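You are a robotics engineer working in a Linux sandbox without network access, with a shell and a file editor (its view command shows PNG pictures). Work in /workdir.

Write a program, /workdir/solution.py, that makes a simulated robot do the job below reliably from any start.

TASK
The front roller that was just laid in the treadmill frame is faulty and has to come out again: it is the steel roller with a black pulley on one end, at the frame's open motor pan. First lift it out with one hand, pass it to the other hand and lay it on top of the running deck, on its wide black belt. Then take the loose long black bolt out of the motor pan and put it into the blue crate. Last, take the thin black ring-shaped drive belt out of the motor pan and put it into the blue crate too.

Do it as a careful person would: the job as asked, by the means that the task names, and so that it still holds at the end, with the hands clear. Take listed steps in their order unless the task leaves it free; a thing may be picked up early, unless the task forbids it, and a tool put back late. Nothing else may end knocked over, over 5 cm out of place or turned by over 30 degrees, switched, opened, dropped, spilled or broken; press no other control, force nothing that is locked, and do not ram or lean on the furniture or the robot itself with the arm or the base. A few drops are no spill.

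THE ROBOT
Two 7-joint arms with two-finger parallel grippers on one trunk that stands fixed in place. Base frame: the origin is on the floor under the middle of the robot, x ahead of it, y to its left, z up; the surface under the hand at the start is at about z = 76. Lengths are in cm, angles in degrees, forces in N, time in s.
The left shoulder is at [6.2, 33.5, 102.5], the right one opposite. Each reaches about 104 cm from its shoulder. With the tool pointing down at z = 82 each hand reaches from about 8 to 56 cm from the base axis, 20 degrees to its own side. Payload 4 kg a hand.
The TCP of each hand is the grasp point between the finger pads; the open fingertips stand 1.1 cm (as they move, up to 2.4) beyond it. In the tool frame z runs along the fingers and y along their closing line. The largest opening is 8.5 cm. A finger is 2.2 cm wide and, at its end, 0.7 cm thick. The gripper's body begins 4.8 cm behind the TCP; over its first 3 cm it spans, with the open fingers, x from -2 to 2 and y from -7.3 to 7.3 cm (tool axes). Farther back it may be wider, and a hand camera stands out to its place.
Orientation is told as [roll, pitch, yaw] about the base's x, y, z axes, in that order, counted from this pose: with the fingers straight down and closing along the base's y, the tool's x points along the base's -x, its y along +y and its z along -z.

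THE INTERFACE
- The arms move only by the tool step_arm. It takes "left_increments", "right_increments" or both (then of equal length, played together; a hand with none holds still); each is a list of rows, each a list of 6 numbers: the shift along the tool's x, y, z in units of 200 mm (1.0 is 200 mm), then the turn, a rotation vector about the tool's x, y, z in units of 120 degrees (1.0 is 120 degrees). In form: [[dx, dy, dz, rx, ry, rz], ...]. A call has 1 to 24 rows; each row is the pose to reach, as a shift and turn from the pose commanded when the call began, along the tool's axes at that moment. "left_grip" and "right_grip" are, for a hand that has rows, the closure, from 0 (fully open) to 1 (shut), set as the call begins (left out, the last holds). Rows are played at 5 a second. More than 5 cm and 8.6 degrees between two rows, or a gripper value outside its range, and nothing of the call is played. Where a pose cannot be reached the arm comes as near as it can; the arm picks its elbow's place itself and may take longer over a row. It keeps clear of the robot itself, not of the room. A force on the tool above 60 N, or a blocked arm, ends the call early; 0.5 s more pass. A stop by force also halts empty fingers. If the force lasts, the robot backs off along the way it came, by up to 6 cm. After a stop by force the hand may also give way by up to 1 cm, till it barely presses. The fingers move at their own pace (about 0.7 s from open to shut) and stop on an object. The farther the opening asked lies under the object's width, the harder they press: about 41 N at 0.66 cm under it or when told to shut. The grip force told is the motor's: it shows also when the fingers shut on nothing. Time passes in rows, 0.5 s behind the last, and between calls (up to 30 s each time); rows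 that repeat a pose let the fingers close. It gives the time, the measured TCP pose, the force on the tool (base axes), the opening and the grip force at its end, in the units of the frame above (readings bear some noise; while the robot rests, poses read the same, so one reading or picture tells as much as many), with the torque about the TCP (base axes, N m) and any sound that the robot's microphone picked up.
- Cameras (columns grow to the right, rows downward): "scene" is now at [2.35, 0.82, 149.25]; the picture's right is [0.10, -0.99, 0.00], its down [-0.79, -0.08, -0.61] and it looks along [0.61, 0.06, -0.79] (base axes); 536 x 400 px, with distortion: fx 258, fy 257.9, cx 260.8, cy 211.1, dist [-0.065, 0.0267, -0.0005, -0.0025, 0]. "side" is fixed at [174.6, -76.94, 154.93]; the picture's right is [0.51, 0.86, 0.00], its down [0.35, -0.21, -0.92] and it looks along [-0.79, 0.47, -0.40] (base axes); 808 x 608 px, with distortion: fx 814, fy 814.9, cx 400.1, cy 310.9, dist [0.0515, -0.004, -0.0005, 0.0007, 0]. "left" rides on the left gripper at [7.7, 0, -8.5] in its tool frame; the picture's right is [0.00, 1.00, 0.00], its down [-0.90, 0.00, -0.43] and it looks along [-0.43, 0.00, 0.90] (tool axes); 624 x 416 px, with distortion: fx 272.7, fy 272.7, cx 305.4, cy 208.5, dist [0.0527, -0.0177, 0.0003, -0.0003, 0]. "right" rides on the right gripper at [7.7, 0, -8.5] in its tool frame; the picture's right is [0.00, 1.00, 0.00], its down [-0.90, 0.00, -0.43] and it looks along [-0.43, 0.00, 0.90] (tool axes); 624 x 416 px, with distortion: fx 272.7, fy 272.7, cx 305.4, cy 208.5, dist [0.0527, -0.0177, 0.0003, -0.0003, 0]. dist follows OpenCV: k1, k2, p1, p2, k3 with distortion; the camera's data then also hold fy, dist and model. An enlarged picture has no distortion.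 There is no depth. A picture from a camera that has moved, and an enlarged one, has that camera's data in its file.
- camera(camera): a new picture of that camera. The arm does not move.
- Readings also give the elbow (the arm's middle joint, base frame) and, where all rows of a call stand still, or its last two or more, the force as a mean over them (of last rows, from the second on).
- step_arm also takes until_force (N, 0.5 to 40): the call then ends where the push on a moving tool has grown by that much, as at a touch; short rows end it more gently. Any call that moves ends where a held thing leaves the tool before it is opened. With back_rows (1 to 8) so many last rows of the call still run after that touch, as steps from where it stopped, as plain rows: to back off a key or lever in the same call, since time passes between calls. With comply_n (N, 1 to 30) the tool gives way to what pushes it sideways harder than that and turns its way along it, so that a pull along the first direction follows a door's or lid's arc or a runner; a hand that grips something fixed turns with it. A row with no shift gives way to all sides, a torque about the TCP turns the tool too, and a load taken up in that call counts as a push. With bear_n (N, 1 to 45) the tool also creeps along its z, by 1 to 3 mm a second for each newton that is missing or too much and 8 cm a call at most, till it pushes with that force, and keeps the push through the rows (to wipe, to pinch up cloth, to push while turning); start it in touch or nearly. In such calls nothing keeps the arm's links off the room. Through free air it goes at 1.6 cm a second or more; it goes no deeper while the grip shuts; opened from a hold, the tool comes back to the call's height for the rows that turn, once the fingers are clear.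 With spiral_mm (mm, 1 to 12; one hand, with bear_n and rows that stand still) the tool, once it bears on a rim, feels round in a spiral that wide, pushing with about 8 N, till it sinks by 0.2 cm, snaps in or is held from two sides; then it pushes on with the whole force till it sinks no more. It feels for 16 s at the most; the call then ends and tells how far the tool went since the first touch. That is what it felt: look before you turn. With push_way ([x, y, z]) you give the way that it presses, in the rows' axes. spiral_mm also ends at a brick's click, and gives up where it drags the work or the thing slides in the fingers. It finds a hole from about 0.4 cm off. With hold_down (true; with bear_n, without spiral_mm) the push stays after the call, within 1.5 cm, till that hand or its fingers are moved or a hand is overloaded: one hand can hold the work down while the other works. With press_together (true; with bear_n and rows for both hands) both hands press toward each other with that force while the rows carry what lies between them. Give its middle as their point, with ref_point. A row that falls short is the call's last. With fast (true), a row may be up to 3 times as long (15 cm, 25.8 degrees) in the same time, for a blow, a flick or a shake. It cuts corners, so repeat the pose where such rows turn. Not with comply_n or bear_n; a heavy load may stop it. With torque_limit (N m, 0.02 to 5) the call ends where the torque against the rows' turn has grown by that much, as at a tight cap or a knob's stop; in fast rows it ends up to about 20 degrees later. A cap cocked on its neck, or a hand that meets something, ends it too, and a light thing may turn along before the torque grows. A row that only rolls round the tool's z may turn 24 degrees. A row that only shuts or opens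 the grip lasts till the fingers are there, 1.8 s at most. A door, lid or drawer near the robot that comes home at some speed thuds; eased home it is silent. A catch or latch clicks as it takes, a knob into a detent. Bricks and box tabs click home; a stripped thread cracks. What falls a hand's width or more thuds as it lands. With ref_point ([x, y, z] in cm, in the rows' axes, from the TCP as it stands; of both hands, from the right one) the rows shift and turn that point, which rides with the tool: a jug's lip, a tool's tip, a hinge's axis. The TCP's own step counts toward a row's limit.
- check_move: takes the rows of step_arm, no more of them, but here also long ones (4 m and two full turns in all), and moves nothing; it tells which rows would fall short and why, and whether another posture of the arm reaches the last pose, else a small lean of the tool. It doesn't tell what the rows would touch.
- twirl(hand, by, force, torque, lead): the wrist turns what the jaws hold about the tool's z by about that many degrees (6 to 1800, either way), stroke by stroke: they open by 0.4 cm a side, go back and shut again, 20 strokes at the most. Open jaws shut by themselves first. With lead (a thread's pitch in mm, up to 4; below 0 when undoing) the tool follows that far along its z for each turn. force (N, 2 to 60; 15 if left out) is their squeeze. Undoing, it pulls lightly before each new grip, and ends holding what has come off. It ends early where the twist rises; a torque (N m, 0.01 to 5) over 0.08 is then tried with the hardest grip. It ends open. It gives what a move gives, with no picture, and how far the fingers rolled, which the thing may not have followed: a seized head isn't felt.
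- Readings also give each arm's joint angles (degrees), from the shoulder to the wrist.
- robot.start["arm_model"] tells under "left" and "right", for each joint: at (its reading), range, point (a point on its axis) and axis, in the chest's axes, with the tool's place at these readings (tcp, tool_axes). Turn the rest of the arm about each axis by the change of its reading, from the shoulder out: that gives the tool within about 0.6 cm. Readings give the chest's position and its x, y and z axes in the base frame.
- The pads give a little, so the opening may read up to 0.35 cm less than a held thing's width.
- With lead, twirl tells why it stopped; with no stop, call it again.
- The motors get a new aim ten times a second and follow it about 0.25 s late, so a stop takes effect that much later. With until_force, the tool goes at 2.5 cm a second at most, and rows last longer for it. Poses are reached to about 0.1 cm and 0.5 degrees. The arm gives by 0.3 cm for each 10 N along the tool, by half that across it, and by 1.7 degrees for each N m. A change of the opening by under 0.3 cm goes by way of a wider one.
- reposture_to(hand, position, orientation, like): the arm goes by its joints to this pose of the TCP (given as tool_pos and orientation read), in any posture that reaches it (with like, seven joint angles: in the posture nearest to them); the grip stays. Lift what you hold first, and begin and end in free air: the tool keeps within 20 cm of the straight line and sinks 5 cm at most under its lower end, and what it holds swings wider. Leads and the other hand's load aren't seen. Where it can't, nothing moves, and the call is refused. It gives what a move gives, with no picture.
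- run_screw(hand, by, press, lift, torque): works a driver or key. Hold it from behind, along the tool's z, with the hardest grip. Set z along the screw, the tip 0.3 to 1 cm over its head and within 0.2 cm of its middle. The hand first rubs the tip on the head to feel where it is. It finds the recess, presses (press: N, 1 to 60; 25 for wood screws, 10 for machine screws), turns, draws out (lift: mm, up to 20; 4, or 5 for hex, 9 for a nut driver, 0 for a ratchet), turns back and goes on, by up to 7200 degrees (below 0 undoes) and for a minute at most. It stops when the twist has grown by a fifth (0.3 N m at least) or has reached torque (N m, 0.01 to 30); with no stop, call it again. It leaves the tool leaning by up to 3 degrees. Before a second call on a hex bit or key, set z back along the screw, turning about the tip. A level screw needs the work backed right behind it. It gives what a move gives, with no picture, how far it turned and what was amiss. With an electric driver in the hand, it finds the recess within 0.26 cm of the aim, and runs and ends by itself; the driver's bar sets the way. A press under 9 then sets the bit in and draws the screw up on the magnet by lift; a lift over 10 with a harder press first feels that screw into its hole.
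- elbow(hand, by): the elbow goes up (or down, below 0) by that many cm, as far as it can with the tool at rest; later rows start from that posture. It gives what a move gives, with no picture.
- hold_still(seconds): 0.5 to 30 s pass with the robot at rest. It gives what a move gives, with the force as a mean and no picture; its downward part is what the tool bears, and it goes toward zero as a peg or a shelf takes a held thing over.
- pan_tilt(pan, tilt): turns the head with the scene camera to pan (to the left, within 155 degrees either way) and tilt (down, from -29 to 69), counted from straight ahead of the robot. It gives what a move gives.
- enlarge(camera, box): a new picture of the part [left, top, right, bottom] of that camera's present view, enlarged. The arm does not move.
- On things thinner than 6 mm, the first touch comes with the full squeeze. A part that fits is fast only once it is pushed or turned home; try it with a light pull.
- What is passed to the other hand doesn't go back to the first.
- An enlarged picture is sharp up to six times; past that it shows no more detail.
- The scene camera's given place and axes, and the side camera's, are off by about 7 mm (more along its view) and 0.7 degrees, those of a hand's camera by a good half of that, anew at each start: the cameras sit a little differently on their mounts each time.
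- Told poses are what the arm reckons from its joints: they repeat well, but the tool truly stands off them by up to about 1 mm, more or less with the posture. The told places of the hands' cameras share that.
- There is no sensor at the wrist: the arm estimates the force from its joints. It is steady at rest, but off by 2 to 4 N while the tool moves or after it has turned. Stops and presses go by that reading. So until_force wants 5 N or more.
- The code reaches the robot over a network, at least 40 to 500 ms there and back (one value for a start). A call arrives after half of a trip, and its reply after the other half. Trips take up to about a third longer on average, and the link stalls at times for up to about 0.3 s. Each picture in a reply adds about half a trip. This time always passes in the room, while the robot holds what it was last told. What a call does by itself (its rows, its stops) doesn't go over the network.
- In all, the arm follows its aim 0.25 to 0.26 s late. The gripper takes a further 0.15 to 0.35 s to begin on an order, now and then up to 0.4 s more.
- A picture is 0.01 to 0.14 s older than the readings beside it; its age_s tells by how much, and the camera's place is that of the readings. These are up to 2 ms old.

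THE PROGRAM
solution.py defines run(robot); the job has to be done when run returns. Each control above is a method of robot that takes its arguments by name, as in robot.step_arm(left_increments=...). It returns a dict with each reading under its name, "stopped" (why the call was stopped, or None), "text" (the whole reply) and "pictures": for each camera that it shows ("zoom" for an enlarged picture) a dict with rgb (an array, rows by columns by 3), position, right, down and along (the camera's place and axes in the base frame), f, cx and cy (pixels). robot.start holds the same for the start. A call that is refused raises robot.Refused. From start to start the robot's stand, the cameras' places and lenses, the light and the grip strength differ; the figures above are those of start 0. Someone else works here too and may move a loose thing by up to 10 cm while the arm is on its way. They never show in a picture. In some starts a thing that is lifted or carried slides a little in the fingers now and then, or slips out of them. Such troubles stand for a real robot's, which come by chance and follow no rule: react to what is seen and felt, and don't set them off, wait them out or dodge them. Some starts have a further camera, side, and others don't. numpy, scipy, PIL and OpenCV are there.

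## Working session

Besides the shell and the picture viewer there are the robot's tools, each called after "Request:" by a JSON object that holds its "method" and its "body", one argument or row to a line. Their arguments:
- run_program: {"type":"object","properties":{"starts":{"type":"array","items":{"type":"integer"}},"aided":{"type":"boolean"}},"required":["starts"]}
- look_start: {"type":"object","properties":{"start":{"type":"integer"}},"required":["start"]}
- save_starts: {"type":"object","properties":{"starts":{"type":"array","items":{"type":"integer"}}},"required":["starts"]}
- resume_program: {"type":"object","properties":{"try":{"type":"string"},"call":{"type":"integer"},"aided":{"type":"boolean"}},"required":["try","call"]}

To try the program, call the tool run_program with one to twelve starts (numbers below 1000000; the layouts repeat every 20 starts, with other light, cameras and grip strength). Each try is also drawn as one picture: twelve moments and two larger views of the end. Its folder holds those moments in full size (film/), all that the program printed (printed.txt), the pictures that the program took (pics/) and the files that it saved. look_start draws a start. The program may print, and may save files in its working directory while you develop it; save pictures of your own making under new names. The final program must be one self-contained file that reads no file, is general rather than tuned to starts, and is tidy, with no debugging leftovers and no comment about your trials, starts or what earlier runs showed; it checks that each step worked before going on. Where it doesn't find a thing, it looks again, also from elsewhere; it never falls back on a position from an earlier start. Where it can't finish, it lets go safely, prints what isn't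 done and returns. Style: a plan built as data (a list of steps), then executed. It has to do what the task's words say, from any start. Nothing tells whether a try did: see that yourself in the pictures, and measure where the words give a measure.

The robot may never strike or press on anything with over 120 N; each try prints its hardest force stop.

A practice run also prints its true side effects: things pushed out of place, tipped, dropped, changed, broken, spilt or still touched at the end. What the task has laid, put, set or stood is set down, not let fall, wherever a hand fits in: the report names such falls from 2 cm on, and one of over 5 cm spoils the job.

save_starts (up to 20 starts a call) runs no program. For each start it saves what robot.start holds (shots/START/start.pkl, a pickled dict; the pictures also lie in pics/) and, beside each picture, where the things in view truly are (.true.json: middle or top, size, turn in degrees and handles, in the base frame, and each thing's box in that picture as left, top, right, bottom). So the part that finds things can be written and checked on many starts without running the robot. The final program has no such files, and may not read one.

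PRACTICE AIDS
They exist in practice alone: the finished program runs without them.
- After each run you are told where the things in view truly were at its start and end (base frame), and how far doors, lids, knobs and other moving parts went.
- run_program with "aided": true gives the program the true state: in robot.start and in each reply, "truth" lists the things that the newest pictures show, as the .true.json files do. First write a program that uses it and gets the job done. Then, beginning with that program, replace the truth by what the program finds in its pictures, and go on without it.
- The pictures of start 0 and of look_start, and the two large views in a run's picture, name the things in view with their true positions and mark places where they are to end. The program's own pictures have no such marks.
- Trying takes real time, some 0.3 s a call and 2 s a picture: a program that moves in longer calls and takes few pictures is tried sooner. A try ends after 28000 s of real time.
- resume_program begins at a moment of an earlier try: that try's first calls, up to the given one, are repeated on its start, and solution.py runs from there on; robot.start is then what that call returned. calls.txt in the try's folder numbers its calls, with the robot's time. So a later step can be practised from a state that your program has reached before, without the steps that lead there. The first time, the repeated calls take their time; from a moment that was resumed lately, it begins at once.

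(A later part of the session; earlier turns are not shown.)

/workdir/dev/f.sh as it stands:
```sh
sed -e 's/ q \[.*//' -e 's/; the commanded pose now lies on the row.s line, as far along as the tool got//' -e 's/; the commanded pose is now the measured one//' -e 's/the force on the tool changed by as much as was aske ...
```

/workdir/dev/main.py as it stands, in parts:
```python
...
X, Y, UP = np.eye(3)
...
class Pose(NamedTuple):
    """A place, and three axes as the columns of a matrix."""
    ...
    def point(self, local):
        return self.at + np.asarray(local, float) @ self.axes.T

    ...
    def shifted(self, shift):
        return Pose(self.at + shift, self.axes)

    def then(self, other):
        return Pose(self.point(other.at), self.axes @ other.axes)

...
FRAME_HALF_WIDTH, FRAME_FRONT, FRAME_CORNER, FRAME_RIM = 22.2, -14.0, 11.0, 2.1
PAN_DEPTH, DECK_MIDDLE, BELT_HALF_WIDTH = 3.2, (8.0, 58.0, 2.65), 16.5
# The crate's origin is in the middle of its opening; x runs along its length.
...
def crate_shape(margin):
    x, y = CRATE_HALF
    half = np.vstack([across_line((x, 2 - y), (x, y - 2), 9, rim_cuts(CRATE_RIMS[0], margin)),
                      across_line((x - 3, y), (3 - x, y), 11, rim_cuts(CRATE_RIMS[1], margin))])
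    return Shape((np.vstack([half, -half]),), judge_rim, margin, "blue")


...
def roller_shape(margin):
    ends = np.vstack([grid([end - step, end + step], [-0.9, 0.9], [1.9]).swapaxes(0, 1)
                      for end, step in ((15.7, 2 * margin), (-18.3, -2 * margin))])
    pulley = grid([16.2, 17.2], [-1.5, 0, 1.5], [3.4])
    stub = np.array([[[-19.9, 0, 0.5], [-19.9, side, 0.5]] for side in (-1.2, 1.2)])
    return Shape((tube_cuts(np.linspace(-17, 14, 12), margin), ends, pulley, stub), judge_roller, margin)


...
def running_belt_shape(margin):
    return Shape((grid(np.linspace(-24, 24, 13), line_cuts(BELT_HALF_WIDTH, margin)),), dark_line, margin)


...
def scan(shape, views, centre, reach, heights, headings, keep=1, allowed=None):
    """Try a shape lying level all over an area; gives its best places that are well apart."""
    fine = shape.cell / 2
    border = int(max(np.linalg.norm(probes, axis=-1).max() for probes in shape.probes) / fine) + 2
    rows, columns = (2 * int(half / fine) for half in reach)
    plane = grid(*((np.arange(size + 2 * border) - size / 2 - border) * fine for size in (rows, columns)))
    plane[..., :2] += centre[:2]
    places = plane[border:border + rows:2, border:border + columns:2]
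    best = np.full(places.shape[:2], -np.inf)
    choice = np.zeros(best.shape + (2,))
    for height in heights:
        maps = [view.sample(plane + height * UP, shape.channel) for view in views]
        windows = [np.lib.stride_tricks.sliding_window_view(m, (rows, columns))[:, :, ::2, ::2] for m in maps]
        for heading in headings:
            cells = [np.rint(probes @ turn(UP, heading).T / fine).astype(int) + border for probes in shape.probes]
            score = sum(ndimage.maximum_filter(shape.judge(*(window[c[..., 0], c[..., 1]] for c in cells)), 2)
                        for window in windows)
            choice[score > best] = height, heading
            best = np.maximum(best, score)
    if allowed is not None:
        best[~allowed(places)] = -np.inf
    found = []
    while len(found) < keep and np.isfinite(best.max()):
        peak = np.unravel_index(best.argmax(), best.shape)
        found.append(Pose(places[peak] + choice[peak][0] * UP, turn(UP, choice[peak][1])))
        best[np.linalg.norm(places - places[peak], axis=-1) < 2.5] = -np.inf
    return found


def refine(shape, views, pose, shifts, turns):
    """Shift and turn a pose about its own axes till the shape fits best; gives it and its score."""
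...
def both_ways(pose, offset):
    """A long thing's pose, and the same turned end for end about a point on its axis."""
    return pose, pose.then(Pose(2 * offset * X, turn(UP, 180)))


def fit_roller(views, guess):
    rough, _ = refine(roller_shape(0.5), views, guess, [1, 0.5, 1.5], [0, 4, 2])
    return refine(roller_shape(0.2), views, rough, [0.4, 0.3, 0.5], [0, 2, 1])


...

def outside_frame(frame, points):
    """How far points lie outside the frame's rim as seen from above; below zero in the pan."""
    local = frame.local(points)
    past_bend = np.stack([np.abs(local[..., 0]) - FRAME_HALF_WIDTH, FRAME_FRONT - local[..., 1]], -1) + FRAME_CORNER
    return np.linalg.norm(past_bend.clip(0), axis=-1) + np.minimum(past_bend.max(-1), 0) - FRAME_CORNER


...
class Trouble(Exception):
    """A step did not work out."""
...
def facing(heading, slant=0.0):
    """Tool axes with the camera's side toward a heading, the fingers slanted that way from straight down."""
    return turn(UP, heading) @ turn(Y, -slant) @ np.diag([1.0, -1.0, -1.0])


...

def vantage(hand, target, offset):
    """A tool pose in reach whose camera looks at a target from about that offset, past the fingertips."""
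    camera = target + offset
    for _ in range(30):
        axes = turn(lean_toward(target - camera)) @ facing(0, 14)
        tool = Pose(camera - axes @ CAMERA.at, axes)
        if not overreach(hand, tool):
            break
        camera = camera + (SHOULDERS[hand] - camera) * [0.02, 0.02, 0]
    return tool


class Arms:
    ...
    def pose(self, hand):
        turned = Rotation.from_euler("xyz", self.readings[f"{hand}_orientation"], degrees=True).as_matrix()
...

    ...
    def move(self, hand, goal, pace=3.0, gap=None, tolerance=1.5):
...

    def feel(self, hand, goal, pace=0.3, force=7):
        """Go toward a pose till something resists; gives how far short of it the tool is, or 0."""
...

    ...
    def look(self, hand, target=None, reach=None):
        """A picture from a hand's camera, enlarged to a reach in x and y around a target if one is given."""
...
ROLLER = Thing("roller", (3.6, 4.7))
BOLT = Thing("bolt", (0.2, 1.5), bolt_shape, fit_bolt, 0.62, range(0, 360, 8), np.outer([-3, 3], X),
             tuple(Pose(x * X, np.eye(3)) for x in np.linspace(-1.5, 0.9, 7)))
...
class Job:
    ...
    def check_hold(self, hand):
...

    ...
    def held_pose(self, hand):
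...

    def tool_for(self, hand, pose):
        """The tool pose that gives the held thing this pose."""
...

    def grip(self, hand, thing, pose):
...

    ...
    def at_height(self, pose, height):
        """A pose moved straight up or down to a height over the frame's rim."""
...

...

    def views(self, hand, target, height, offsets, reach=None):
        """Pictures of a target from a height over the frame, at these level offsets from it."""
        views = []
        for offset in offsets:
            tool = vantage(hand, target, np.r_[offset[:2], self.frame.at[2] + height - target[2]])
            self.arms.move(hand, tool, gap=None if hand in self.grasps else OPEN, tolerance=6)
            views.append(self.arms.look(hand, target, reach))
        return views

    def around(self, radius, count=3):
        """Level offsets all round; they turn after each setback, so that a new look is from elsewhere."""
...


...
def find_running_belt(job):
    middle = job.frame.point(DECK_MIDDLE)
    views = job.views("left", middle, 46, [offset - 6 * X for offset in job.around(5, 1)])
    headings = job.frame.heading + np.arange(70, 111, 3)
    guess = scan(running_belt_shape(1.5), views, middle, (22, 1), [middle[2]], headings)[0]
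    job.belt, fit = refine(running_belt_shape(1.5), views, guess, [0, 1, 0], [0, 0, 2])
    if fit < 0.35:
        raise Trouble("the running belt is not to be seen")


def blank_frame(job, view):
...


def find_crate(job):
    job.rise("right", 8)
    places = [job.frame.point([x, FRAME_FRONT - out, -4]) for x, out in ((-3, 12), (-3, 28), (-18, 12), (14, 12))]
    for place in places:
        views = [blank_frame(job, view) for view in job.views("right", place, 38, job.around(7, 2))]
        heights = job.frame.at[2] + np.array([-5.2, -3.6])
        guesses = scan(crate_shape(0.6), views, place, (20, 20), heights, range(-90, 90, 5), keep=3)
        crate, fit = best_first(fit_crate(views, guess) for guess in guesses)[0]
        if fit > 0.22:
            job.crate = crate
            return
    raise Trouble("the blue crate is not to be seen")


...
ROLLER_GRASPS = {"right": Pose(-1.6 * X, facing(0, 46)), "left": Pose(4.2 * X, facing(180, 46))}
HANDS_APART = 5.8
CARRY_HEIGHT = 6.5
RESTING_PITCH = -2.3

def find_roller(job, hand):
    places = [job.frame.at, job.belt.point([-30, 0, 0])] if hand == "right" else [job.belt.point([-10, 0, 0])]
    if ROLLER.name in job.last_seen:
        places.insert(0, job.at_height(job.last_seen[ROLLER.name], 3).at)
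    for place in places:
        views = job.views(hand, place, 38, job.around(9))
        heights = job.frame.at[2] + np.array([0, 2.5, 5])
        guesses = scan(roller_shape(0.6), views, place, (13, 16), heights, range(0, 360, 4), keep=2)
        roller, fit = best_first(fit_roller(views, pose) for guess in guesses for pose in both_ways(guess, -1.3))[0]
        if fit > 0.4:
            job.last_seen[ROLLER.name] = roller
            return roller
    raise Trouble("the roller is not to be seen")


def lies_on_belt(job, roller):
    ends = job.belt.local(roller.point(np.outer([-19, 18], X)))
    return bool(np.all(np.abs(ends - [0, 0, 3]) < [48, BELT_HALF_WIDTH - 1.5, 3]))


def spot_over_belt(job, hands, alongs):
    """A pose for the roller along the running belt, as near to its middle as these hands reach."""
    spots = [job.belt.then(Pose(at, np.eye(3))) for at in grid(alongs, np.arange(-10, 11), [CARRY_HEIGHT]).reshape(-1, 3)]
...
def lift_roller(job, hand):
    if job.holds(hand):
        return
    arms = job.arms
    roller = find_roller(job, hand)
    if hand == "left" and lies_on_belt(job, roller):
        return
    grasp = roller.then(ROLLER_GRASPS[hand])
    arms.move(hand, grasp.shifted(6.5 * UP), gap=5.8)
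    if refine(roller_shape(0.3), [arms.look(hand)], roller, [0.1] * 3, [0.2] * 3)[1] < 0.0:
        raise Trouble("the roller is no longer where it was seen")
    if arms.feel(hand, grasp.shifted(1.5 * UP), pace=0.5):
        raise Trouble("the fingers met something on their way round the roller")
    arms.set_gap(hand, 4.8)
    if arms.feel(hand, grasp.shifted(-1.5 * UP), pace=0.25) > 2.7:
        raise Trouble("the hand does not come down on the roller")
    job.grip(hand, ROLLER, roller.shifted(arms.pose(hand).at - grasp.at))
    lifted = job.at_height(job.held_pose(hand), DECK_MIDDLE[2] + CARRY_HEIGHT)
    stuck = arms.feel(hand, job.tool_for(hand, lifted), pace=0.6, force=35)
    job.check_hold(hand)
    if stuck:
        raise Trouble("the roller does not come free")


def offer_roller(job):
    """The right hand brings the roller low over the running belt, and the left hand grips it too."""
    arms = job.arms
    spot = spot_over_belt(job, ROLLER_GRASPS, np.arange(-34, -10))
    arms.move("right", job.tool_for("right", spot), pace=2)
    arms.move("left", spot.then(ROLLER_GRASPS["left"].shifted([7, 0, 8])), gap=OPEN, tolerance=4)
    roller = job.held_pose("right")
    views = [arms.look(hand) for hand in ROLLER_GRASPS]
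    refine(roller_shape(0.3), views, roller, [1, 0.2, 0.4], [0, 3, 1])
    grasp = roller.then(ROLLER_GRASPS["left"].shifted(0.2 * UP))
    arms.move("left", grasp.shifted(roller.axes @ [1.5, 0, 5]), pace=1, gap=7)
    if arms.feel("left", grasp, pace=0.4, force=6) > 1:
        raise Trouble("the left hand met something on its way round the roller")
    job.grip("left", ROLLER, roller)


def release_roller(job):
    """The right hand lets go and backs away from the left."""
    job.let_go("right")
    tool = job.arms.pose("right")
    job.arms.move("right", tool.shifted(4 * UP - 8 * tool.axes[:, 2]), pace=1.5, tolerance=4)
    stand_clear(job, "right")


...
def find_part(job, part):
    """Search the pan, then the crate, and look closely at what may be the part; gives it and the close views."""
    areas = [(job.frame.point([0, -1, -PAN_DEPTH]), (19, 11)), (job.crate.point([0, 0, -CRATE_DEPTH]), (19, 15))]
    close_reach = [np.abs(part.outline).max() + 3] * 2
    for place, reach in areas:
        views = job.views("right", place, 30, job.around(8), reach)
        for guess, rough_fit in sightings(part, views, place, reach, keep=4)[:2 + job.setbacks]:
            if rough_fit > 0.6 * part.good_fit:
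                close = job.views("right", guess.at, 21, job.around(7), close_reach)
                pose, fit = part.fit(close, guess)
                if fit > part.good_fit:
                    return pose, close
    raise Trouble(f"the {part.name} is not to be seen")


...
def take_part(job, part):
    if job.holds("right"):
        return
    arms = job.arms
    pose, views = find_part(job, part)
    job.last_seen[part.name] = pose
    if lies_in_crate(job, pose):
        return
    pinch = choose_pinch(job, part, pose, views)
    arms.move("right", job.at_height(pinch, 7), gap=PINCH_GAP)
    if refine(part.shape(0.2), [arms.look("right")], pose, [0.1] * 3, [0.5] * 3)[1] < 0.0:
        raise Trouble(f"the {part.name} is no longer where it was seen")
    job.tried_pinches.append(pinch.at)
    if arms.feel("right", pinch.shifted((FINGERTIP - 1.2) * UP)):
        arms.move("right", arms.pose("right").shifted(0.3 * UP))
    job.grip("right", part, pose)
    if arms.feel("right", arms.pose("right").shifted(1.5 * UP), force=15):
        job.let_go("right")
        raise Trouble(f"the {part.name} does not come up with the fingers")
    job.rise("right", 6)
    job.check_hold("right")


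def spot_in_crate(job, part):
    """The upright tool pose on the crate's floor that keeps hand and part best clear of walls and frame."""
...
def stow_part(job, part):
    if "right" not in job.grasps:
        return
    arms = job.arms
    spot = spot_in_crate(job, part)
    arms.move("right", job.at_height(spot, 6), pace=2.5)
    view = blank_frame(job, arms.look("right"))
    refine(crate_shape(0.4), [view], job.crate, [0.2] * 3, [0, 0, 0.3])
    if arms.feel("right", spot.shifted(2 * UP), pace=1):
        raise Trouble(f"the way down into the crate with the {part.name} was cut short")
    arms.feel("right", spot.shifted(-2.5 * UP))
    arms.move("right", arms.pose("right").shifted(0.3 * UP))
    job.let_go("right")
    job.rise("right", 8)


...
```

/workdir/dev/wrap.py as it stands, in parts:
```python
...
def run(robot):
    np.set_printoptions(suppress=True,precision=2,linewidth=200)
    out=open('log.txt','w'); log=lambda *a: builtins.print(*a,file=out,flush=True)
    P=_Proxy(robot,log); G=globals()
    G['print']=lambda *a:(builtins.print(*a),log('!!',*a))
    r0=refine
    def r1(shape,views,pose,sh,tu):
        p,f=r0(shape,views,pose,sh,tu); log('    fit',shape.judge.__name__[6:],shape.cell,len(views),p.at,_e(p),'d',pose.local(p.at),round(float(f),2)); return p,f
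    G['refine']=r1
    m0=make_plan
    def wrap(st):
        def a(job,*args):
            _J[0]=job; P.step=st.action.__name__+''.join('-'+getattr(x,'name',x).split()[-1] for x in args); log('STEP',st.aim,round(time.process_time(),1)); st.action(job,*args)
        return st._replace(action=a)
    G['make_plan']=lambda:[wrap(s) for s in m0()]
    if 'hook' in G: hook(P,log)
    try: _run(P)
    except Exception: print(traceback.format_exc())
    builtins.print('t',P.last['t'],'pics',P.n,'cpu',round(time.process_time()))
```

View /workdir/dev/z.png

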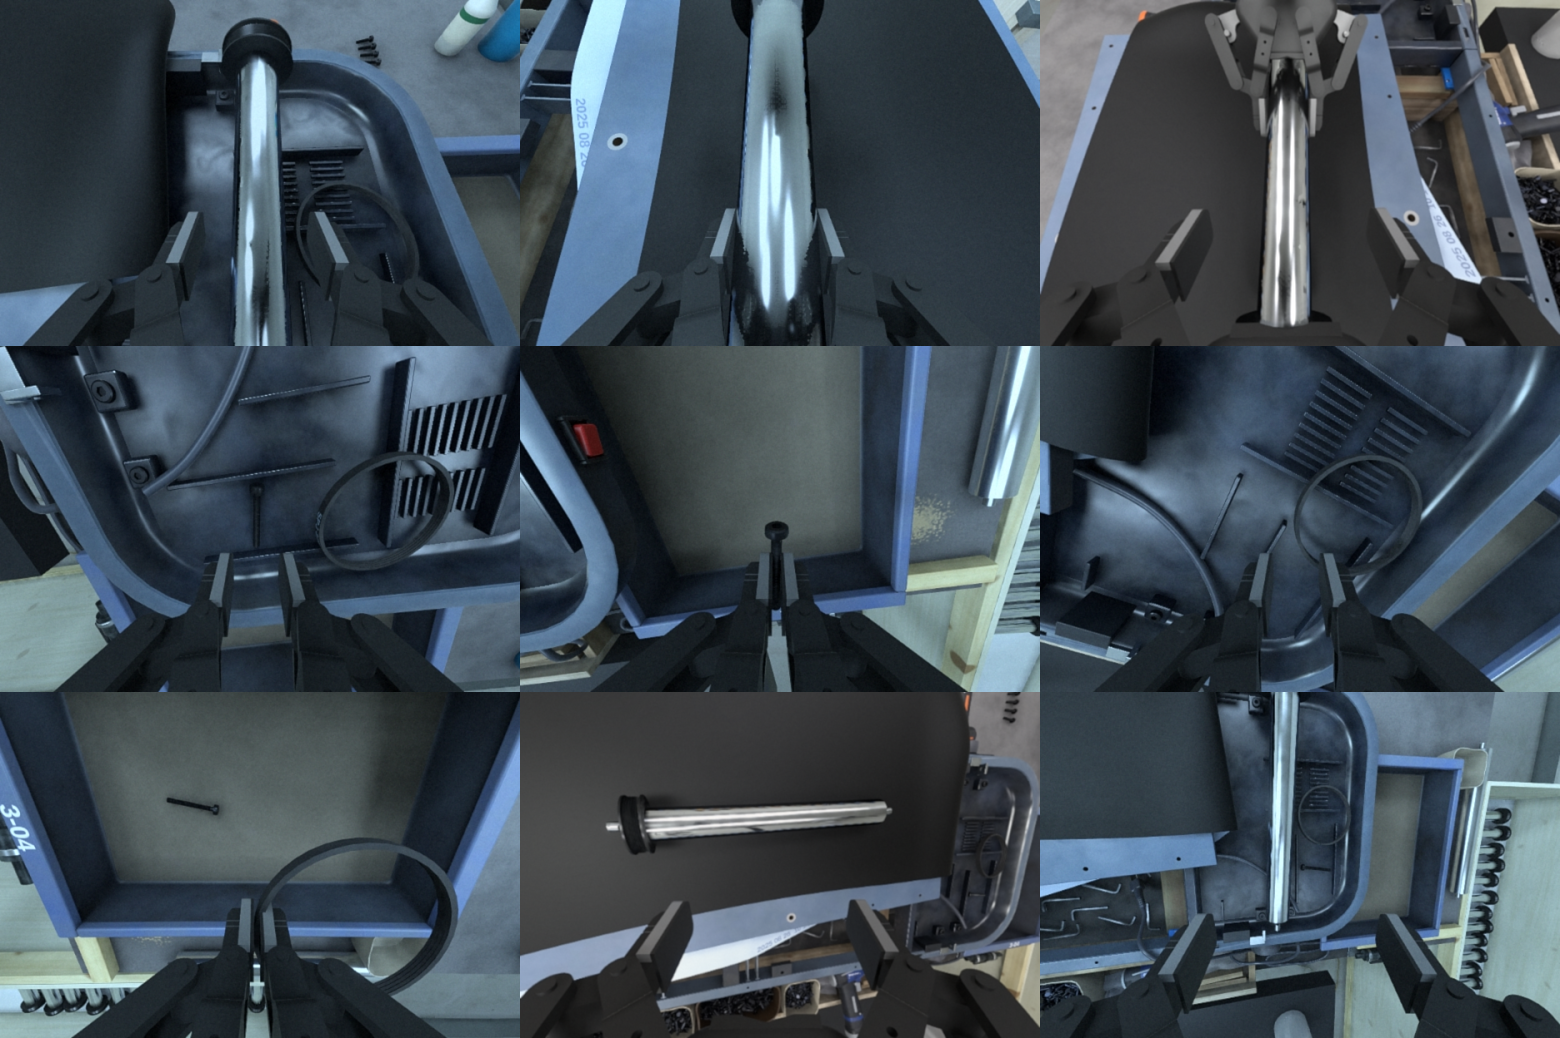

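```bash
cd /workdir; grep -h "gap 0\.\|gap -0" runs/005_start*/log.txt | sed 's/.*gap/gap/; s/ q .*//' | awk '{print $2}' | sort | uniq -c | tr '\n' ';'; cd dev; python3 - <<'EOF'
s=open('main.py').read()
def rep(a,b,n=1):
    global s
    assert s.count(a)>=1,a
    s=s.replace(a,b)
def between(a,b,new):
    global s
    i=s.index(a); j=s.index(b,i); s=s[:i]+new+s[j:]
rep("def vantage(hand, target, offset):","def vantage(hand, target, offset, heading=0.0):")
rep("@ facing(0, 14)","@ facing(heading, 15)")
rep("def views(self, hand, target, height, offsets, reach=None):","def views(self, hand, target, height, offsets, reach=None, heading=0.0):")
rep("self.frame.at[2] + height - target[2]])","self.frame.at[2] + height - target[2]], heading)")
rep("(8.0, 58.0, 2.65), 16.5","(8.0, 58.0, 2.7), 17.0")
rep("running_belt_shape(1.5)","running_belt_shape(2.2)")
rep('''def outside_frame(''','''def still_there(shape, view, pose, play, least_fit):
    """Whether a new picture shows a thing within some play of where it was."""
    seen, fit = refine(shape, [view], pose, [1.5 * play, play, 0], [0, 0, 1])
    return fit > least_fit and np.linalg.norm(seen.at - pose.at) < play


def outside_frame(''')
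between("def find_roller","def lies_on_belt",'''def find_roller(job, hand):
    """Look where the roller was last, then over pan and deck, with the picture's long side along it."""
    places = [job.belt.then(Pose(along * X, np.eye(3))) for along in (-28, -5)]
    if hand == "right":
        places = [job.frame, places[0]]
    if ROLLER.name in job.last_seen:
        places.insert(0, job.at_height(job.last_seen[ROLLER.name], 3))
    for place in places:
        crosswise = (place.heading + 150) % 180 - 60
        views = job.views(hand, place.at, 36, job.around(10), heading=crosswise)
        heights = job.frame.at[2] + np.array([0, 2.5, 5])
        guesses = scan(roller_shape(0.6), views, place.at, (15, 15), heights, range(0, 360, 4), keep=2)
        fits = [fit_roller(views, pose) for guess in guesses for pose in both_ways(guess, -1.3)]
        # The pulley props its end up, which helps to tell the two ends apart.
        roller, fit = max(fits, key=lambda fit: fit[1] + 0.5 * fit[0].axes[2, 0])
        if fit > 0.4:
            job.last_seen[ROLLER.name] = roller
            return roller
    raise Trouble("the roller is not to be seen")


''')
rep("if refine(roller_shape(0.3), [arms.look(hand)], roller, [0.1] * 3, [0.2] * 3)[1] < 0.0:","if not still_there(roller_shape(0.3), arms.look(hand), roller, 1.2, 0.2):")
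rep('if refine(part.shape(0.2), [arms.look("right")], pose, [0.1] * 3, [0.5] * 3)[1] < 0.0:','if not still_there(part.shape(0.2), arms.look("right", pose.at, (6, 6)), pose, 0.8, 0.5 * part.good_fit):')
rep('''    view = blank_frame(job, arms.look("right"))
    refine(crate_shape(0.4), [view], job.crate, [0.2] * 3, [0, 0, 0.3])
''','''    job.check_hold("right")
    if not still_there(crate_shape(0.4), blank_frame(job, arms.look("right")), job.crate, 2.0, 0.1):
        raise Trouble("the crate is no longer where it was seen")
''')
between("def offer_roller","def release_roller",'''def see_roller_in_hand(job):
    """The left camera checks how the roller sits in the right hand, where it may have slid or tipped."""
    expected = job.held_pose("right")
    offsets = [expected.axes @ [9, aside, 0] for aside in (15, -3)]
    views = job.views("left", expected.point(8 * X), 41, offsets)
    rough, _ = refine(roller_shape(0.5), views, expected, [1.5, 0.1, 0.4], [0, 4, 0.5])
    seen, fit = refine(roller_shape(0.2), views, rough, [0.4, 0.1, 0.2], [0, 1.5, 0.5])
    return seen, fit


def offer_roller(job):
    """The right hand brings the roller low over the running belt, and the left hand grips it too."""
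    arms = job.arms
    spot = spot_over_belt(job, ROLLER_GRASPS, np.arange(-34, -10))
    arms.move("right", job.tool_for("right", spot), pace=2)
    see_roller_in_hand(job)
    job.check_hold("right")
    roller = job.held_pose("right")
    grasp = roller.then(ROLLER_GRASPS["left"].shifted(0.1 * UP))
    arms.move("left", grasp.shifted(roller.axes @ [9, 0, 10]), tolerance=4)
    arms.move("left", grasp.shifted(roller.axes @ [1.5, 0, 5]), pace=1.5, gap=7)
    if arms.feel("left", grasp, pace=0.4) > 1:
        raise Trouble("the left hand met something on its way round the roller")
    job.grip("left", ROLLER, roller)


''')
rep("CARRY_HEIGHT = 6.5","CARRY_HEIGHT = 7.0")
rep('job.views("right", place, 38, job.around(7, 2))','job.views("right", place, 40, job.around(7, 2))')
rep('job.views("right", place, 30, job.around(8), reach)','job.views("right", place, 28, job.around(8), reach, heading=80)')
rep('job.around(7), close_reach)','job.around(7), close_reach, heading=60)')
rep("reach, keep=4)[:2 + job.setbacks]","reach, keep=3 + job.setbacks)")
rep("(0.2, 1.5)","(0.15, 1.5)")
open('main.py','w').write(s)
EOF
cat main.py wrap.py > ../solution.py
cat > g.sh <<'EOF'
# compact log view
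for d in "$@"; do echo "== $d"; grep -v "rim 0.[56] \|bolt 0.2 [23]\|ring 0.25\|roller 0.5\|gap 8.[45]\| pic " $d/log.txt | sed 's/ T \[[^]]*\]//' | sh /workdir/dev/f.sh | cut -c1-160; done
EOF
```

```text
     36 0.0;      4 0.5;      8 0.51;     12 0.52;      8 0.53;      4 0.67;      4 0.68;      1 0.76;
```

Request:
{"method": "run_program", "body": {
  "starts": [5,7,10,13,14,22],
  "aided": true
}}

```text
start 5: the program ran to its end; ended at 25 s after 12 calls; force stops 0; side effects: none; picture: runs/009_start5/film.png
truly, at the start (base frame, cm): front roller middle [58.4, -27.7, 90.9], turned -92.0 degrees; running deck middle [68.3, 30.0, 91.2], turned -85.0 degrees; roller bolt middle [48.5, -35.1, 87.3], turned 0.0 degrees; blue parts crate middle [49.8, -52.2, 80.9], turned -90.0 degrees; drive belt middle [58.3, -36.0, 88.5], turned -90.0 degrees; treadmill base frame middle [57.2, 18.5, 87.9], turned -90.0 degrees; red mains switch middle [50.9, -44.9, 88.7], turned to -12.0 degrees (shut -12.0, open 12.0); motor pan screw middle [40.6, -29.8, 88.0], turned -90.0 degrees; loose motor cable middle [47.7, -24.4, 87.7]; treadmill plug middle [44.0, -2.1, 79.4], turned -145.0 degrees; motor pan screw middle [40.4, -24.5, 88.0], turned -90.0 degrees; black hex key middle [48.2, -1.2, 76.2], turned 28.0 degrees; black hex key middle [48.3, 7.6, 76.2], turned -96.0 degrees; black hex key middle [44.7, 4.9, 76.2], turned -112.0 degrees; near transport wheel middle [33.3, -25.5, 85.3], turned to 0.0 degrees (shut 0.0, open 360.0); black hex key middle [49.3, 10.6, 76.2], turned 82.0 degrees
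truly, at the end (base frame, cm): front roller middle [58.4, -27.7, 90.9], turned -92.0 degrees; running deck middle [68.3, 30.0, 91.2], turned -85.0 degrees; roller bolt middle [48.5, -35.1, 87.3], turned 0.0 degrees; blue parts crate middle [49.8, -52.2, 80.9], turned -90.0 degrees; drive belt middle [58.3, -36.0, 88.5], turned -90.0 degrees; running belt middle [65.0, 30.0, 91.1], its own corners [[44.1, 78.4, 91.6], [56.1, -20.3, 89.2], [87.9, -17.9, 89.2], [76.1, 82.5, 91.8]], 100% lying open; motor pan screw middle [40.6, -29.8, 88.0], turned -90.0 degrees; loose motor cable middle [47.7, -24.4, 87.7]; motor pan screw middle [40.4, -24.5, 88.0], turned -90.0 degrees; treadmill base frame middle [57.2, 18.5, 87.9], turned -90.0 degrees; motor pan screw middle [74.4, -29.8, 88.0], turned -90.0 degrees; motor pan screw middle [74.6, -24.5, 88.0], turned -90.0 degrees
truly, parts that move: red mains switch turns from -12 (shut) to 12 (open) degrees: -12 at the start, -12 to -12 on the way, -12 at the end; near transport wheel turns from 0 (shut) to 360 (open) degrees: 0 at the start, 0 to 0 on the way, 0 at the end
Traceback (most recent call last):
  File "solution.py", line 1024, in run
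    try: _run(P)
         ~~~~^^^
  File "solution.py", line 962, in run
    step.action(job, *step.arguments)
    ~~~~~~~~~~~^^^^^^^^^^^^^^^^^^^^^^
  File "solution.py", line 1020, in a
    _J[0]=job; P.step=st.action.__name__+''.join('-'+getattr(x,'name',x).split()[-1] for x in args); log('STEP',st.aim,round(time.process_time(),1)); st.action(job,*args)
                                                                                                                                                      ~~~~~~~~~^^^^^^^^^^^
  File "solution.py", line 625, in find_running_belt
    guess = scan(running_belt_shape(2.2), views, middle, (22, 1), [middle[2]], headings)[0]
            ~~~~^^^^^^^^^^^^^^^^^^^^^^^^^^^^^^^^^^^^^^^^^^^^^^^^^^^^^^^^^^^^^^^^^^^^^^^^
  File "solution.py", line 309, in scan
    while len(found) < keep and np.isfinite(best.max()):
                                            ~~~~~~~~^^
ValueError: zero-size array to reduction operation maximum which has no identity

t 24.9 pics 5 cpu 2

start 7: the program ran to its end; ended at 29 s after 12 calls; force stops 0; side effects: none; picture: runs/009_start7/film.png
truly, at the start (base frame, cm): front roller middle [63.4, -27.7, 90.9], turned -92.0 degrees; running deck middle [73.3, 30.0, 91.2], turned -85.0 degrees; roller bolt middle [53.5, -35.1, 87.3], turned 0.0 degrees; blue parts crate middle [54.8, -52.2, 80.9], turned -90.0 degrees; drive belt middle [63.3, -36.0, 88.5], turned -90.0 degrees; treadmill base frame middle [62.2, 18.5, 87.9], turned -90.0 degrees; red mains switch middle [55.9, -44.9, 88.7], turned to -12.0 degrees (shut -12.0, open 12.0); motor pan screw middle [45.6, -29.8, 88.0], turned -90.0 degrees; motor pan screw middle [45.4, -24.5, 88.0], turned -90.0 degrees;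 treadmill plug middle [49.0, -2.1, 79.4], turned -145.0 degrees; near transport wheel middle [38.3, -25.5, 85.3], turned to 0.0 degrees (shut 0.0, open 360.0); loose motor cable middle [52.7, -24.4, 87.7]; black hex key middle [53.3, 7.6, 76.2], turned -96.0 degrees; black hex key middle [49.7, 4.9, 76.2], turned -112.0 degrees; black hex key middle [53.2, -1.2, 76.2], turned 28.0 degrees; black hex key middle [54.3, 10.6, 76.2], turned 82.0 degrees
truly, at the end (base frame, cm): front roller middle [63.4, -27.7, 90.9], turned -92.0 degrees; running deck middle [73.3, 30.0, 91.2], turned -85.0 degrees; roller bolt middle [53.5, -35.1, 87.3], turned 0.0 degrees; blue parts crate middle [54.8, -52.2, 80.9], turned -90.0 degrees; drive belt middle [63.3, -36.0, 88.5], turned -90.0 degrees; running belt middle [70.0, 30.0, 91.1], its own corners [[49.1, 78.4, 91.6], [61.1, -20.3, 89.2], [92.9, -17.9, 89.2], [81.1, 82.5, 91.8]], 100% lying open; motor pan screw middle [45.6, -29.8, 88.0], turned -90.0 degrees; red mains switch middle [55.9, -44.9, 88.7], turned to -12.0 degrees (shut -12.0, open 12.0); loose motor cable middle [52.7, -24.4, 87.7]; motor pan screw middle [45.4, -24.5, 88.0], turned -90.0 degrees; treadmill base frame middle [62.2, 18.5, 87.9], turned -90.0 degrees; near transport wheel middle [38.3, -25.5, 85.3], turned to 0.0 degrees (shut 0.0, open 360.0)
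truly, parts that move: red mains switch turns from -12 (shut) to 12 (open) degrees: -12 at the start, -12 to -12 on the way, -12 at the end; near transport wheel turns from 0 (shut) to 360 (open) degrees: 0 at the start, 0 to 0 on the way, 0 at the end
Traceback (most recent call last):
  File "solution.py", line 1024, in run
    try: _run(P)
         ~~~~^^^
  File "solution.py", line 962, in run
    step.action(job, *step.arguments)
    ~~~~~~~~~~~^^^^^^^^^^^^^^^^^^^^^^
  File "solution.py", line 1020, in a
    _J[0]=job; P.step=st.action.__name__+''.join('-'+getattr(x,'name',x).split()[-1] for x in args); log('STEP',st.aim,round(time.process_time(),1)); st.action(job,*args)
                                                                                                                                                      ~~~~~~~~~^^^^^^^^^^^
  File "solution.py", line 625, in find_running_belt
    guess = scan(running_belt_shape(2.2), views, middle, (22, 1), [middle[2]], headings)[0]
            ~~~~^^^^^^^^^^^^^^^^^^^^^^^^^^^^^^^^^^^^^^^^^^^^^^^^^^^^^^^^^^^^^^^^^^^^^^^^
  File "solution.py", line 309, in scan
    while len(found) < keep and np.isfinite(best.max()):
                                            ~~~~~~~~^^
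ValueError: zero-size array to reduction operation maximum which has no identity

t 28.0 pics 5 cpu 2

start 10: the program ran to its end; ended at 27 s after 12 calls; force stops 0; side effects: none; picture: runs/009_start10/film.png
truly, at the start (base frame, cm): front roller middle [63.4, -12.7, 90.9], turned -92.0 degrees; running deck middle [73.3, 45.0, 91.2], turned -85.0 degrees; roller bolt middle [53.5, -20.0, 87.3], turned 0.0 degrees; blue parts crate middle [54.8, -37.2, 80.9], turned -90.0 degrees; drive belt middle [63.3, -21.0, 88.5], turned -90.0 degrees; motor pan screw middle [45.6, -14.8, 88.0], turned -90.0 degrees; motor pan screw middle [45.4, -9.5, 88.0], turned -90.0 degrees; near transport wheel middle [38.3, -10.5, 85.3], turned to 0.0 degrees (shut 0.0, open 360.0); loose motor cable middle [52.7, -9.3, 87.7]; red mains switch middle [55.9, -29.8, 88.7], turned to -12.0 degrees (shut -12.0, open 12.0); blue cordless driver direction switch middle [31.0, 10.1, 82.6], slid to 0.4 (shut -0.4, open 0.4); treadmill plug middle [49.0, 12.9, 79.4], turned -145.0 degrees; blue cordless driver middle [28.9, 10.3, 83.0], turned -87.0 degrees; blue cordless driver bit middle [34.4, 3.7, 80.8], turned to -0.0 degrees (shut 0.0, open 360.0); blue cordless driver trigger middle [29.5, 8.5, 82.8], slid to -0.0 (shut 0.0, open 0.7); treadmill base frame middle [62.2, 33.5, 87.9], turned -90.0 degrees
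truly, at the end (base frame, cm): front roller middle [63.4, -12.7, 90.9], turned -92.0 degrees; running deck middle [73.3, 45.0, 91.2], turned -85.0 degrees; roller bolt middle [53.5, -20.0, 87.3], turned 0.0 degrees; blue parts crate middle [54.8, -37.2, 80.9], turned -90.0 degrees; drive belt middle [63.3, -21.0, 88.5], turned -90.0 degrees; running belt middle [70.0, 45.1, 91.1], its own corners [[49.1, 93.4, 91.6], [61.1, -5.3, 89.2], [92.9, -2.9, 89.2], [81.0, 97.5, 91.8]], 100% lying open; red mains switch middle [55.9, -29.8, 88.7], turned to -12.0 degrees (shut -12.0, open 12.0); treadmill base frame middle [62.2, 33.5, 87.9], turned -90.0 degrees; motor pan screw middle [45.6, -14.8, 88.0], turned -90.0 degrees
truly, parts that move: near transport wheel turns from 0 (shut) to 360 (open) degrees: 0 at the start, 0 to 0 on the way, 0 at the end; red mains switch turns from -12 (shut) to 12 (open) degrees: -12 at the start, -12 to -12 on the way, -12 at the end; blue cordless driver direction switch slides from -4 (shut) to 4 (open) mm: 4 at the start, 4 to 4 on the way, 4 at the end; blue cordless driver bit turns from 0 (shut) to 360 (open) degrees: -0 at the start, -0 to -0 on the way, -0 at the end; blue cordless driver trigger slides from 0 (shut) to 7 (open) mm: -0 at the start, -0 to -0 on the way, -0 at the end
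Traceback (most recent call last):
  File "solution.py", line 1024, in run
    try: _run(P)
         ~~~~^^^
  File "solution.py", line 962, in run
    step.action(job, *step.arguments)
    ~~~~~~~~~~~^^^^^^^^^^^^^^^^^^^^^^
  File "solution.py", line 1020, in a
    _J[0]=job; P.step=st.action.__name__+''.join('-'+getattr(x,'name',x).split()[-1] for x in args); log('STEP',st.aim,round(time.process_time(),1)); st.action(job,*args)
                                                                                                                                                      ~~~~~~~~~^^^^^^^^^^^
  File "solution.py", line 625, in find_running_belt
    guess = scan(running_belt_shape(2.2), views, middle, (22, 1), [middle[2]], headings)[0]
            ~~~~^^^^^^^^^^^^^^^^^^^^^^^^^^^^^^^^^^^^^^^^^^^^^^^^^^^^^^^^^^^^^^^^^^^^^^^^
  File "solution.py", line 309, in scan
    while len(found) < keep and np.isfinite(best.max()):
                                            ~~~~~~~~^^
ValueError: zero-size array to reduction operation maximum which has no identity

t 26.7 pics 5 cpu 2

start 13: the program ran to its end; ended at 27 s after 12 calls; force stops 0; side effects: none; picture: runs/009_start13/film.png
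truly, at the start (base frame, cm): front roller middle [63.4, -27.7, 90.9], turned -92.0 degrees; running deck middle [73.3, 30.0, 91.2], turned -85.0 degrees; roller bolt middle [53.5, -35.1, 87.3], turned 0.0 degrees; blue parts crate middle [54.8, -52.2, 80.9], turned -90.0 degrees; drive belt middle [63.3, -36.0, 88.5], turned -90.0 degrees; treadmill base frame middle [62.2, 18.5, 87.9], turned -90.0 degrees; treadmill plug middle [49.0, -2.1, 79.4], turned -145.0 degrees; loose motor cable middle [52.7, -24.4, 87.7]; motor pan screw middle [45.4, -24.5, 88.0], turned -90.0 degrees; black hex key middle [53.2, -1.2, 76.2], turned 28.0 degrees; black hex key middle [49.7, 4.9, 76.2], turned -112.0 degrees; black hex key middle [53.3, 7.6, 76.2], turned -96.0 degrees; motor pan screw middle [45.6, -29.8, 88.0], turned -90.0 degrees; black hex key middle [42.2, -2.9, 76.2], turned 176.0 degrees; black hex key middle [54.3, 10.6, 76.2], turned 82.0 degrees; black hex key middle [42.8, 3.3, 76.2], turned -115.0 degrees
truly, at the end (base frame, cm): front roller middle [63.4, -27.7, 90.9], turned -92.0 degrees; running deck middle [73.3, 30.0, 91.2], turned -85.0 degrees; roller bolt middle [53.5, -35.1, 87.3], turned 0.0 degrees; blue parts crate middle [54.8, -52.2, 80.9], turned -90.0 degrees; drive belt middle [63.3, -36.0, 88.5], turned -90.0 degrees; running belt middle [70.0, 30.0, 91.1], its own corners [[49.1, 78.4, 91.6], [61.1, -20.3, 89.2], [92.9, -17.9, 89.2], [81.1, 82.5, 91.8]], 100% lying open; motor pan screw middle [45.6, -29.8, 88.0], turned -90.0 degrees; red mains switch middle [55.9, -44.9, 88.7], turned to -12.0 degrees (shut -12.0, open 12.0); loose motor cable middle [52.7, -24.4, 87.7]; motor pan screw middle [45.4, -24.5, 88.0], turned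 -90.0 degrees; treadmill base frame middle [62.2, 18.5, 87.9], turned -90.0 degrees; near transport wheel middle [38.3, -25.5, 85.3], turned to 0.0 degrees (shut 0.0, open 360.0)
truly, parts that move: near transport wheel turns from 0 (shut) to 360 (open) degrees: 0 at the start, 0 to 0 on the way, 0 at the end; red mains switch turns from -12 (shut) to 12 (open) degrees: -12 at the start, -12 to -12 on the way, -12 at the end; blue cordless driver bit turns from 0 (shut) to 360 (open) degrees: -0 at the start, -0 to -0 on the way, -0 at the end
Traceback (most recent call last):
  File "solution.py", line 1024, in run
    try: _run(P)
         ~~~~^^^
  File "solution.py", line 962, in run
    step.action(job, *step.arguments)
    ~~~~~~~~~~~^^^^^^^^^^^^^^^^^^^^^^
  File "solution.py", line 1020, in a
    _J[0]=job; P.step=st.action.__name__+''.join('-'+getattr(x,'name',x).split()[-1] for x in args); log('STEP',st.aim,round(time.process_time(),1)); st.action(job,*args)
                                                                                                                                                      ~~~~~~~~~^^^^^^^^^^^
  File "solution.py", line 625, in find_running_belt
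    guess = scan(running_belt_shape(2.2), views, middle, (22, 1), [middle[2]], headings)[0]
            ~~~~^^^^^^^^^^^^^^^^^^^^^^^^^^^^^^^^^^^^^^^^^^^^^^^^^^^^^^^^^^^^^^^^^^^^^^^^
  File "solution.py", line 309, in scan
    while len(found) < keep and np.isfinite(best.max()):
                                            ~~~~~~~~^^
ValueError: zero-size array to reduction operation maximum which has no identity

t 26.3 pics 5 cpu 2

start 14: the program ran to its end; ended at 24 s after 12 calls; force stops 0; side effects: none; picture: runs/009_start14/film.png
truly, at the start (base frame, cm): front roller middle [58.4, -27.7, 90.9], turned -92.0 degrees; running deck middle [68.3, 30.0, 91.2], turned -85.0 degrees; roller bolt middle [48.5, -35.0, 87.3], turned 0.0 degrees; blue parts crate middle [49.8, -52.2, 80.9], turned -90.0 degrees; drive belt middle [58.3, -36.0, 88.5], turned -90.0 degrees; motor pan screw middle [40.6, -29.8, 88.0], turned -90.0 degrees; motor pan screw middle [40.4, -24.5, 88.0], turned -90.0 degrees; red mains switch middle [50.9, -44.8, 88.7], turned to -12.0 degrees (shut -12.0, open 12.0); blue cordless driver direction switch middle [26.0, -4.9, 82.6], slid to 0.4 (shut -0.4, open 0.4); blue cordless driver middle [23.9, -4.7, 83.0], turned -87.0 degrees; blue cordless driver trigger middle [24.5, -6.5, 82.8], slid to -0.0 (shut 0.0, open 0.7); loose motor cable middle [47.7, -24.3, 87.7]; blue cordless driver bit middle [29.4, -11.3, 80.8], turned to -0.0 degrees (shut 0.0, open 360.0); treadmill plug middle [44.0, -2.1, 79.4], turned -145.0 degrees; battery pack middle [16.8, -4.1, 85.8], turned -87.0 degrees; near transport wheel middle [33.3, -25.5, 85.3], turned to 0.0 degrees (shut 0.0, open 360.0)
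truly, at the end (base frame, cm): front roller middle [58.4, -27.7, 90.9], turned -92.0 degrees; running deck middle [68.3, 30.0, 91.2], turned -85.0 degrees; roller bolt middle [48.5, -35.0, 87.3], turned 0.0 degrees; blue parts crate middle [49.8, -52.2, 80.9], turned -90.0 degrees; drive belt middle [58.3, -36.0, 88.5], turned -90.0 degrees; running belt middle [65.0, 30.1, 91.1], its own corners [[44.1, 78.4, 91.6], [56.1, -20.3, 89.2], [87.9, -17.9, 89.2], [76.0, 82.5, 91.8]], 100% lying open; red mains switch middle [50.9, -44.8, 88.7], turned to -12.0 degrees (shut -12.0, open 12.0); motor pan screw middle [40.6, -29.8, 88.0], turned -90.0 degrees; loose motor cable middle [47.7, -24.3, 87.7]; motor pan screw middle [40.4, -24.5, 88.0], turned -90.0 degrees; treadmill base frame middle [57.2, 18.5, 87.9], turned -90.0 degrees; motor pan screw middle [74.4, -29.8, 88.0], turned -90.0 degrees; motor pan screw middle [74.6, -24.5, 88.0], turned -90.0 degrees
truly, parts that move: red mains switch turns from -12 (shut) to 12 (open) degrees: -12 at the start, -12 to -12 on the way, -12 at the end; blue cordless driver direction switch slides from -4 (shut) to 4 (open) mm: 4 at the start, 4 to 4 on the way, 4 at the end; blue cordless driver trigger slides from 0 (shut) to 7 (open) mm: -0 at the start, -0 to -0 on the way, -0 at the end; blue cordless driver bit turns from 0 (shut) to 360 (open) degrees: -0 at the start, -0 to -0 on the way, -0 at the end; near transport wheel turns from 0 (shut) to 360 (open) degrees: 0 at the start, 0 to 0 on the way, 0 at the end
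Traceback (most recent call last):
  File "solution.py", line 1024, in run
    try: _run(P)
         ~~~~^^^
  File "solution.py", line 962, in run
    step.action(job, *step.arguments)
    ~~~~~~~~~~~^^^^^^^^^^^^^^^^^^^^^^
  File "solution.py", line 1020, in a
    _J[0]=job; P.step=st.action.__name__+''.join('-'+getattr(x,'name',x).split()[-1] for x in args); log('STEP',st.aim,round(time.process_time(),1)); st.action(job,*args)
                                                                                                                                                      ~~~~~~~~~^^^^^^^^^^^
  File "solution.py", line 625, in find_running_belt
    guess = scan(running_belt_shape(2.2), views, middle, (22, 1), [middle[2]], headings)[0]
            ~~~~^^^^^^^^^^^^^^^^^^^^^^^^^^^^^^^^^^^^^^^^^^^^^^^^^^^^^^^^^^^^^^^^^^^^^^^^
  File "solution.py", line 309, in scan
    while len(found) < keep and np.isfinite(best.max()):
                                            ~~~~~~~~^^
ValueError: zero-size array to reduction operation maximum which has no identity

t 23.8 pics 5 cpu 2

start 22: the program ran to its end; ended at 24 s after 12 calls; force stops 0; side effects: none; picture: runs/009_start22/film.png
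truly, at the start (base frame, cm): front roller middle [58.4, -27.7, 90.9], turned -92.0 degrees; running deck middle [68.3, 30.0, 91.2], turned -85.0 degrees; roller bolt middle [48.5, -35.1, 87.3], turned 0.0 degrees; blue parts crate middle [49.8, -52.2, 80.9], turned -90.0 degrees; drive belt middle [58.3, -36.0, 88.5], turned -90.0 degrees; treadmill base frame middle [57.2, 18.5, 87.9], turned -90.0 degrees; red mains switch middle [50.9, -44.9, 88.7], turned to -12.0 degrees (shut -12.0, open 12.0); motor pan screw middle [40.6, -29.8, 88.0], turned -90.0 degrees; motor pan screw middle [40.4, -24.5, 88.0], turned -90.0 degrees; loose motor cable middle [47.7, -24.4, 87.7]; treadmill plug middle [44.0, -2.1, 79.4], turned -145.0 degrees; near transport wheel middle [33.3, -25.5, 85.3], turned to 0.0 degrees (shut 0.0, open 360.0); black hex key middle [48.2, -1.2, 76.2], turned 28.0 degrees; black hex key middle [48.3, 7.6, 76.2], turned -96.0 degrees; running belt middle [65.0, 30.0, 91.1], its own corners [[44.1, 78.4, 91.6], [56.1, -20.3, 89.2], [87.9, -17.9, 89.2], [76.1, 82.5, 91.8]], 100% lying open; black hex key middle [49.3, 10.6, 76.2], turned 82.0 degrees
truly, at the end (base frame, cm): front roller middle [58.4, -27.7, 90.9], turned -92.0 degrees; running deck middle [68.3, 30.0, 91.2], turned -85.0 degrees; roller bolt middle [48.5, -35.1, 87.3], turned 0.0 degrees; blue parts crate middle [49.8, -52.2, 80.9], turned -90.0 degrees; drive belt middle [58.3, -36.0, 88.5], turned -90.0 degrees; running belt middle [65.0, 30.0, 91.1], its own corners [[44.1, 78.4, 91.6], [56.1, -20.3, 89.2], [87.9, -17.9, 89.2], [76.1, 82.5, 91.8]], 100% lying open; red mains switch middle [50.9, -44.9, 88.7], turned to -12.0 degrees (shut -12.0, open 12.0); motor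 pan screw middle [40.6, -29.8, 88.0], turned -90.0 degrees; loose motor cable middle [47.7, -24.4, 87.7]; motor pan screw middle [40.4, -24.5, 88.0], turned -90.0 degrees; treadmill base frame middle [57.2, 18.5, 87.9], turned -90.0 degrees; motor pan screw middle [74.4, -29.8, 88.0], turned -90.0 degrees; motor pan screw middle [74.6, -24.5, 88.0], turned -90.0 degrees
truly, parts that move: red mains switch turns from -12 (shut) to 12 (open) degrees: -12 at the start, -12 to -12 on the way, -12 at the end; near transport wheel turns from 0 (shut) to 360 (open) degrees: 0 at the start, 0 to 0 on the way, 0 at the end
Traceback (most recent call last):
  File "solution.py", line 1024, in run
    try: _run(P)
         ~~~~^^^
  File "solution.py", line 962, in run
    step.action(job, *step.arguments)
    ~~~~~~~~~~~^^^^^^^^^^^^^^^^^^^^^^
  File "solution.py", line 1020, in a
    _J[0]=job; P.step=st.action.__name__+''.join('-'+getattr(x,'name',x).split()[-1] for x in args); log('STEP',st.aim,round(time.process_time(),1)); st.action(job,*args)
                                                                                                                                                      ~~~~~~~~~^^^^^^^^^^^
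  File "solution.py", line 625, in find_running_belt
    guess = scan(running_belt_shape(2.2), views, middle, (22, 1), [middle[2]], headings)[0]
            ~~~~^^^^^^^^^^^^^^^^^^^^^^^^^^^^^^^^^^^^^^^^^^^^^^^^^^^^^^^^^^^^^^^^^^^^^^^^
  File "solution.py", line 309, in scan
    while len(found) < keep and np.isfinite(best.max()):
                                            ~~~~~~~~^^
ValueError: zero-size array to reduction operation maximum which has no identity

t 23.8 pics 5 cpu 2
```

```bash
cd /workdir/dev; sed -i 's/rows, columns = (2 \* int(half \/ fine) for half in reach)/rows, columns = (2 * int(np.ceil(half \/ fine)) for half in reach)/' main.py
sed -i 's/except Exception: print(traceback.format_exc())/except Exception as e: log(traceback.format_exc()); print("CRASH",repr(e))/' wrap.py
cat main.py wrap.py > ../solution.py; rm -rf ../runs/009_*/*.pkl; wc -l main.py
```

```text
975 main.py
```

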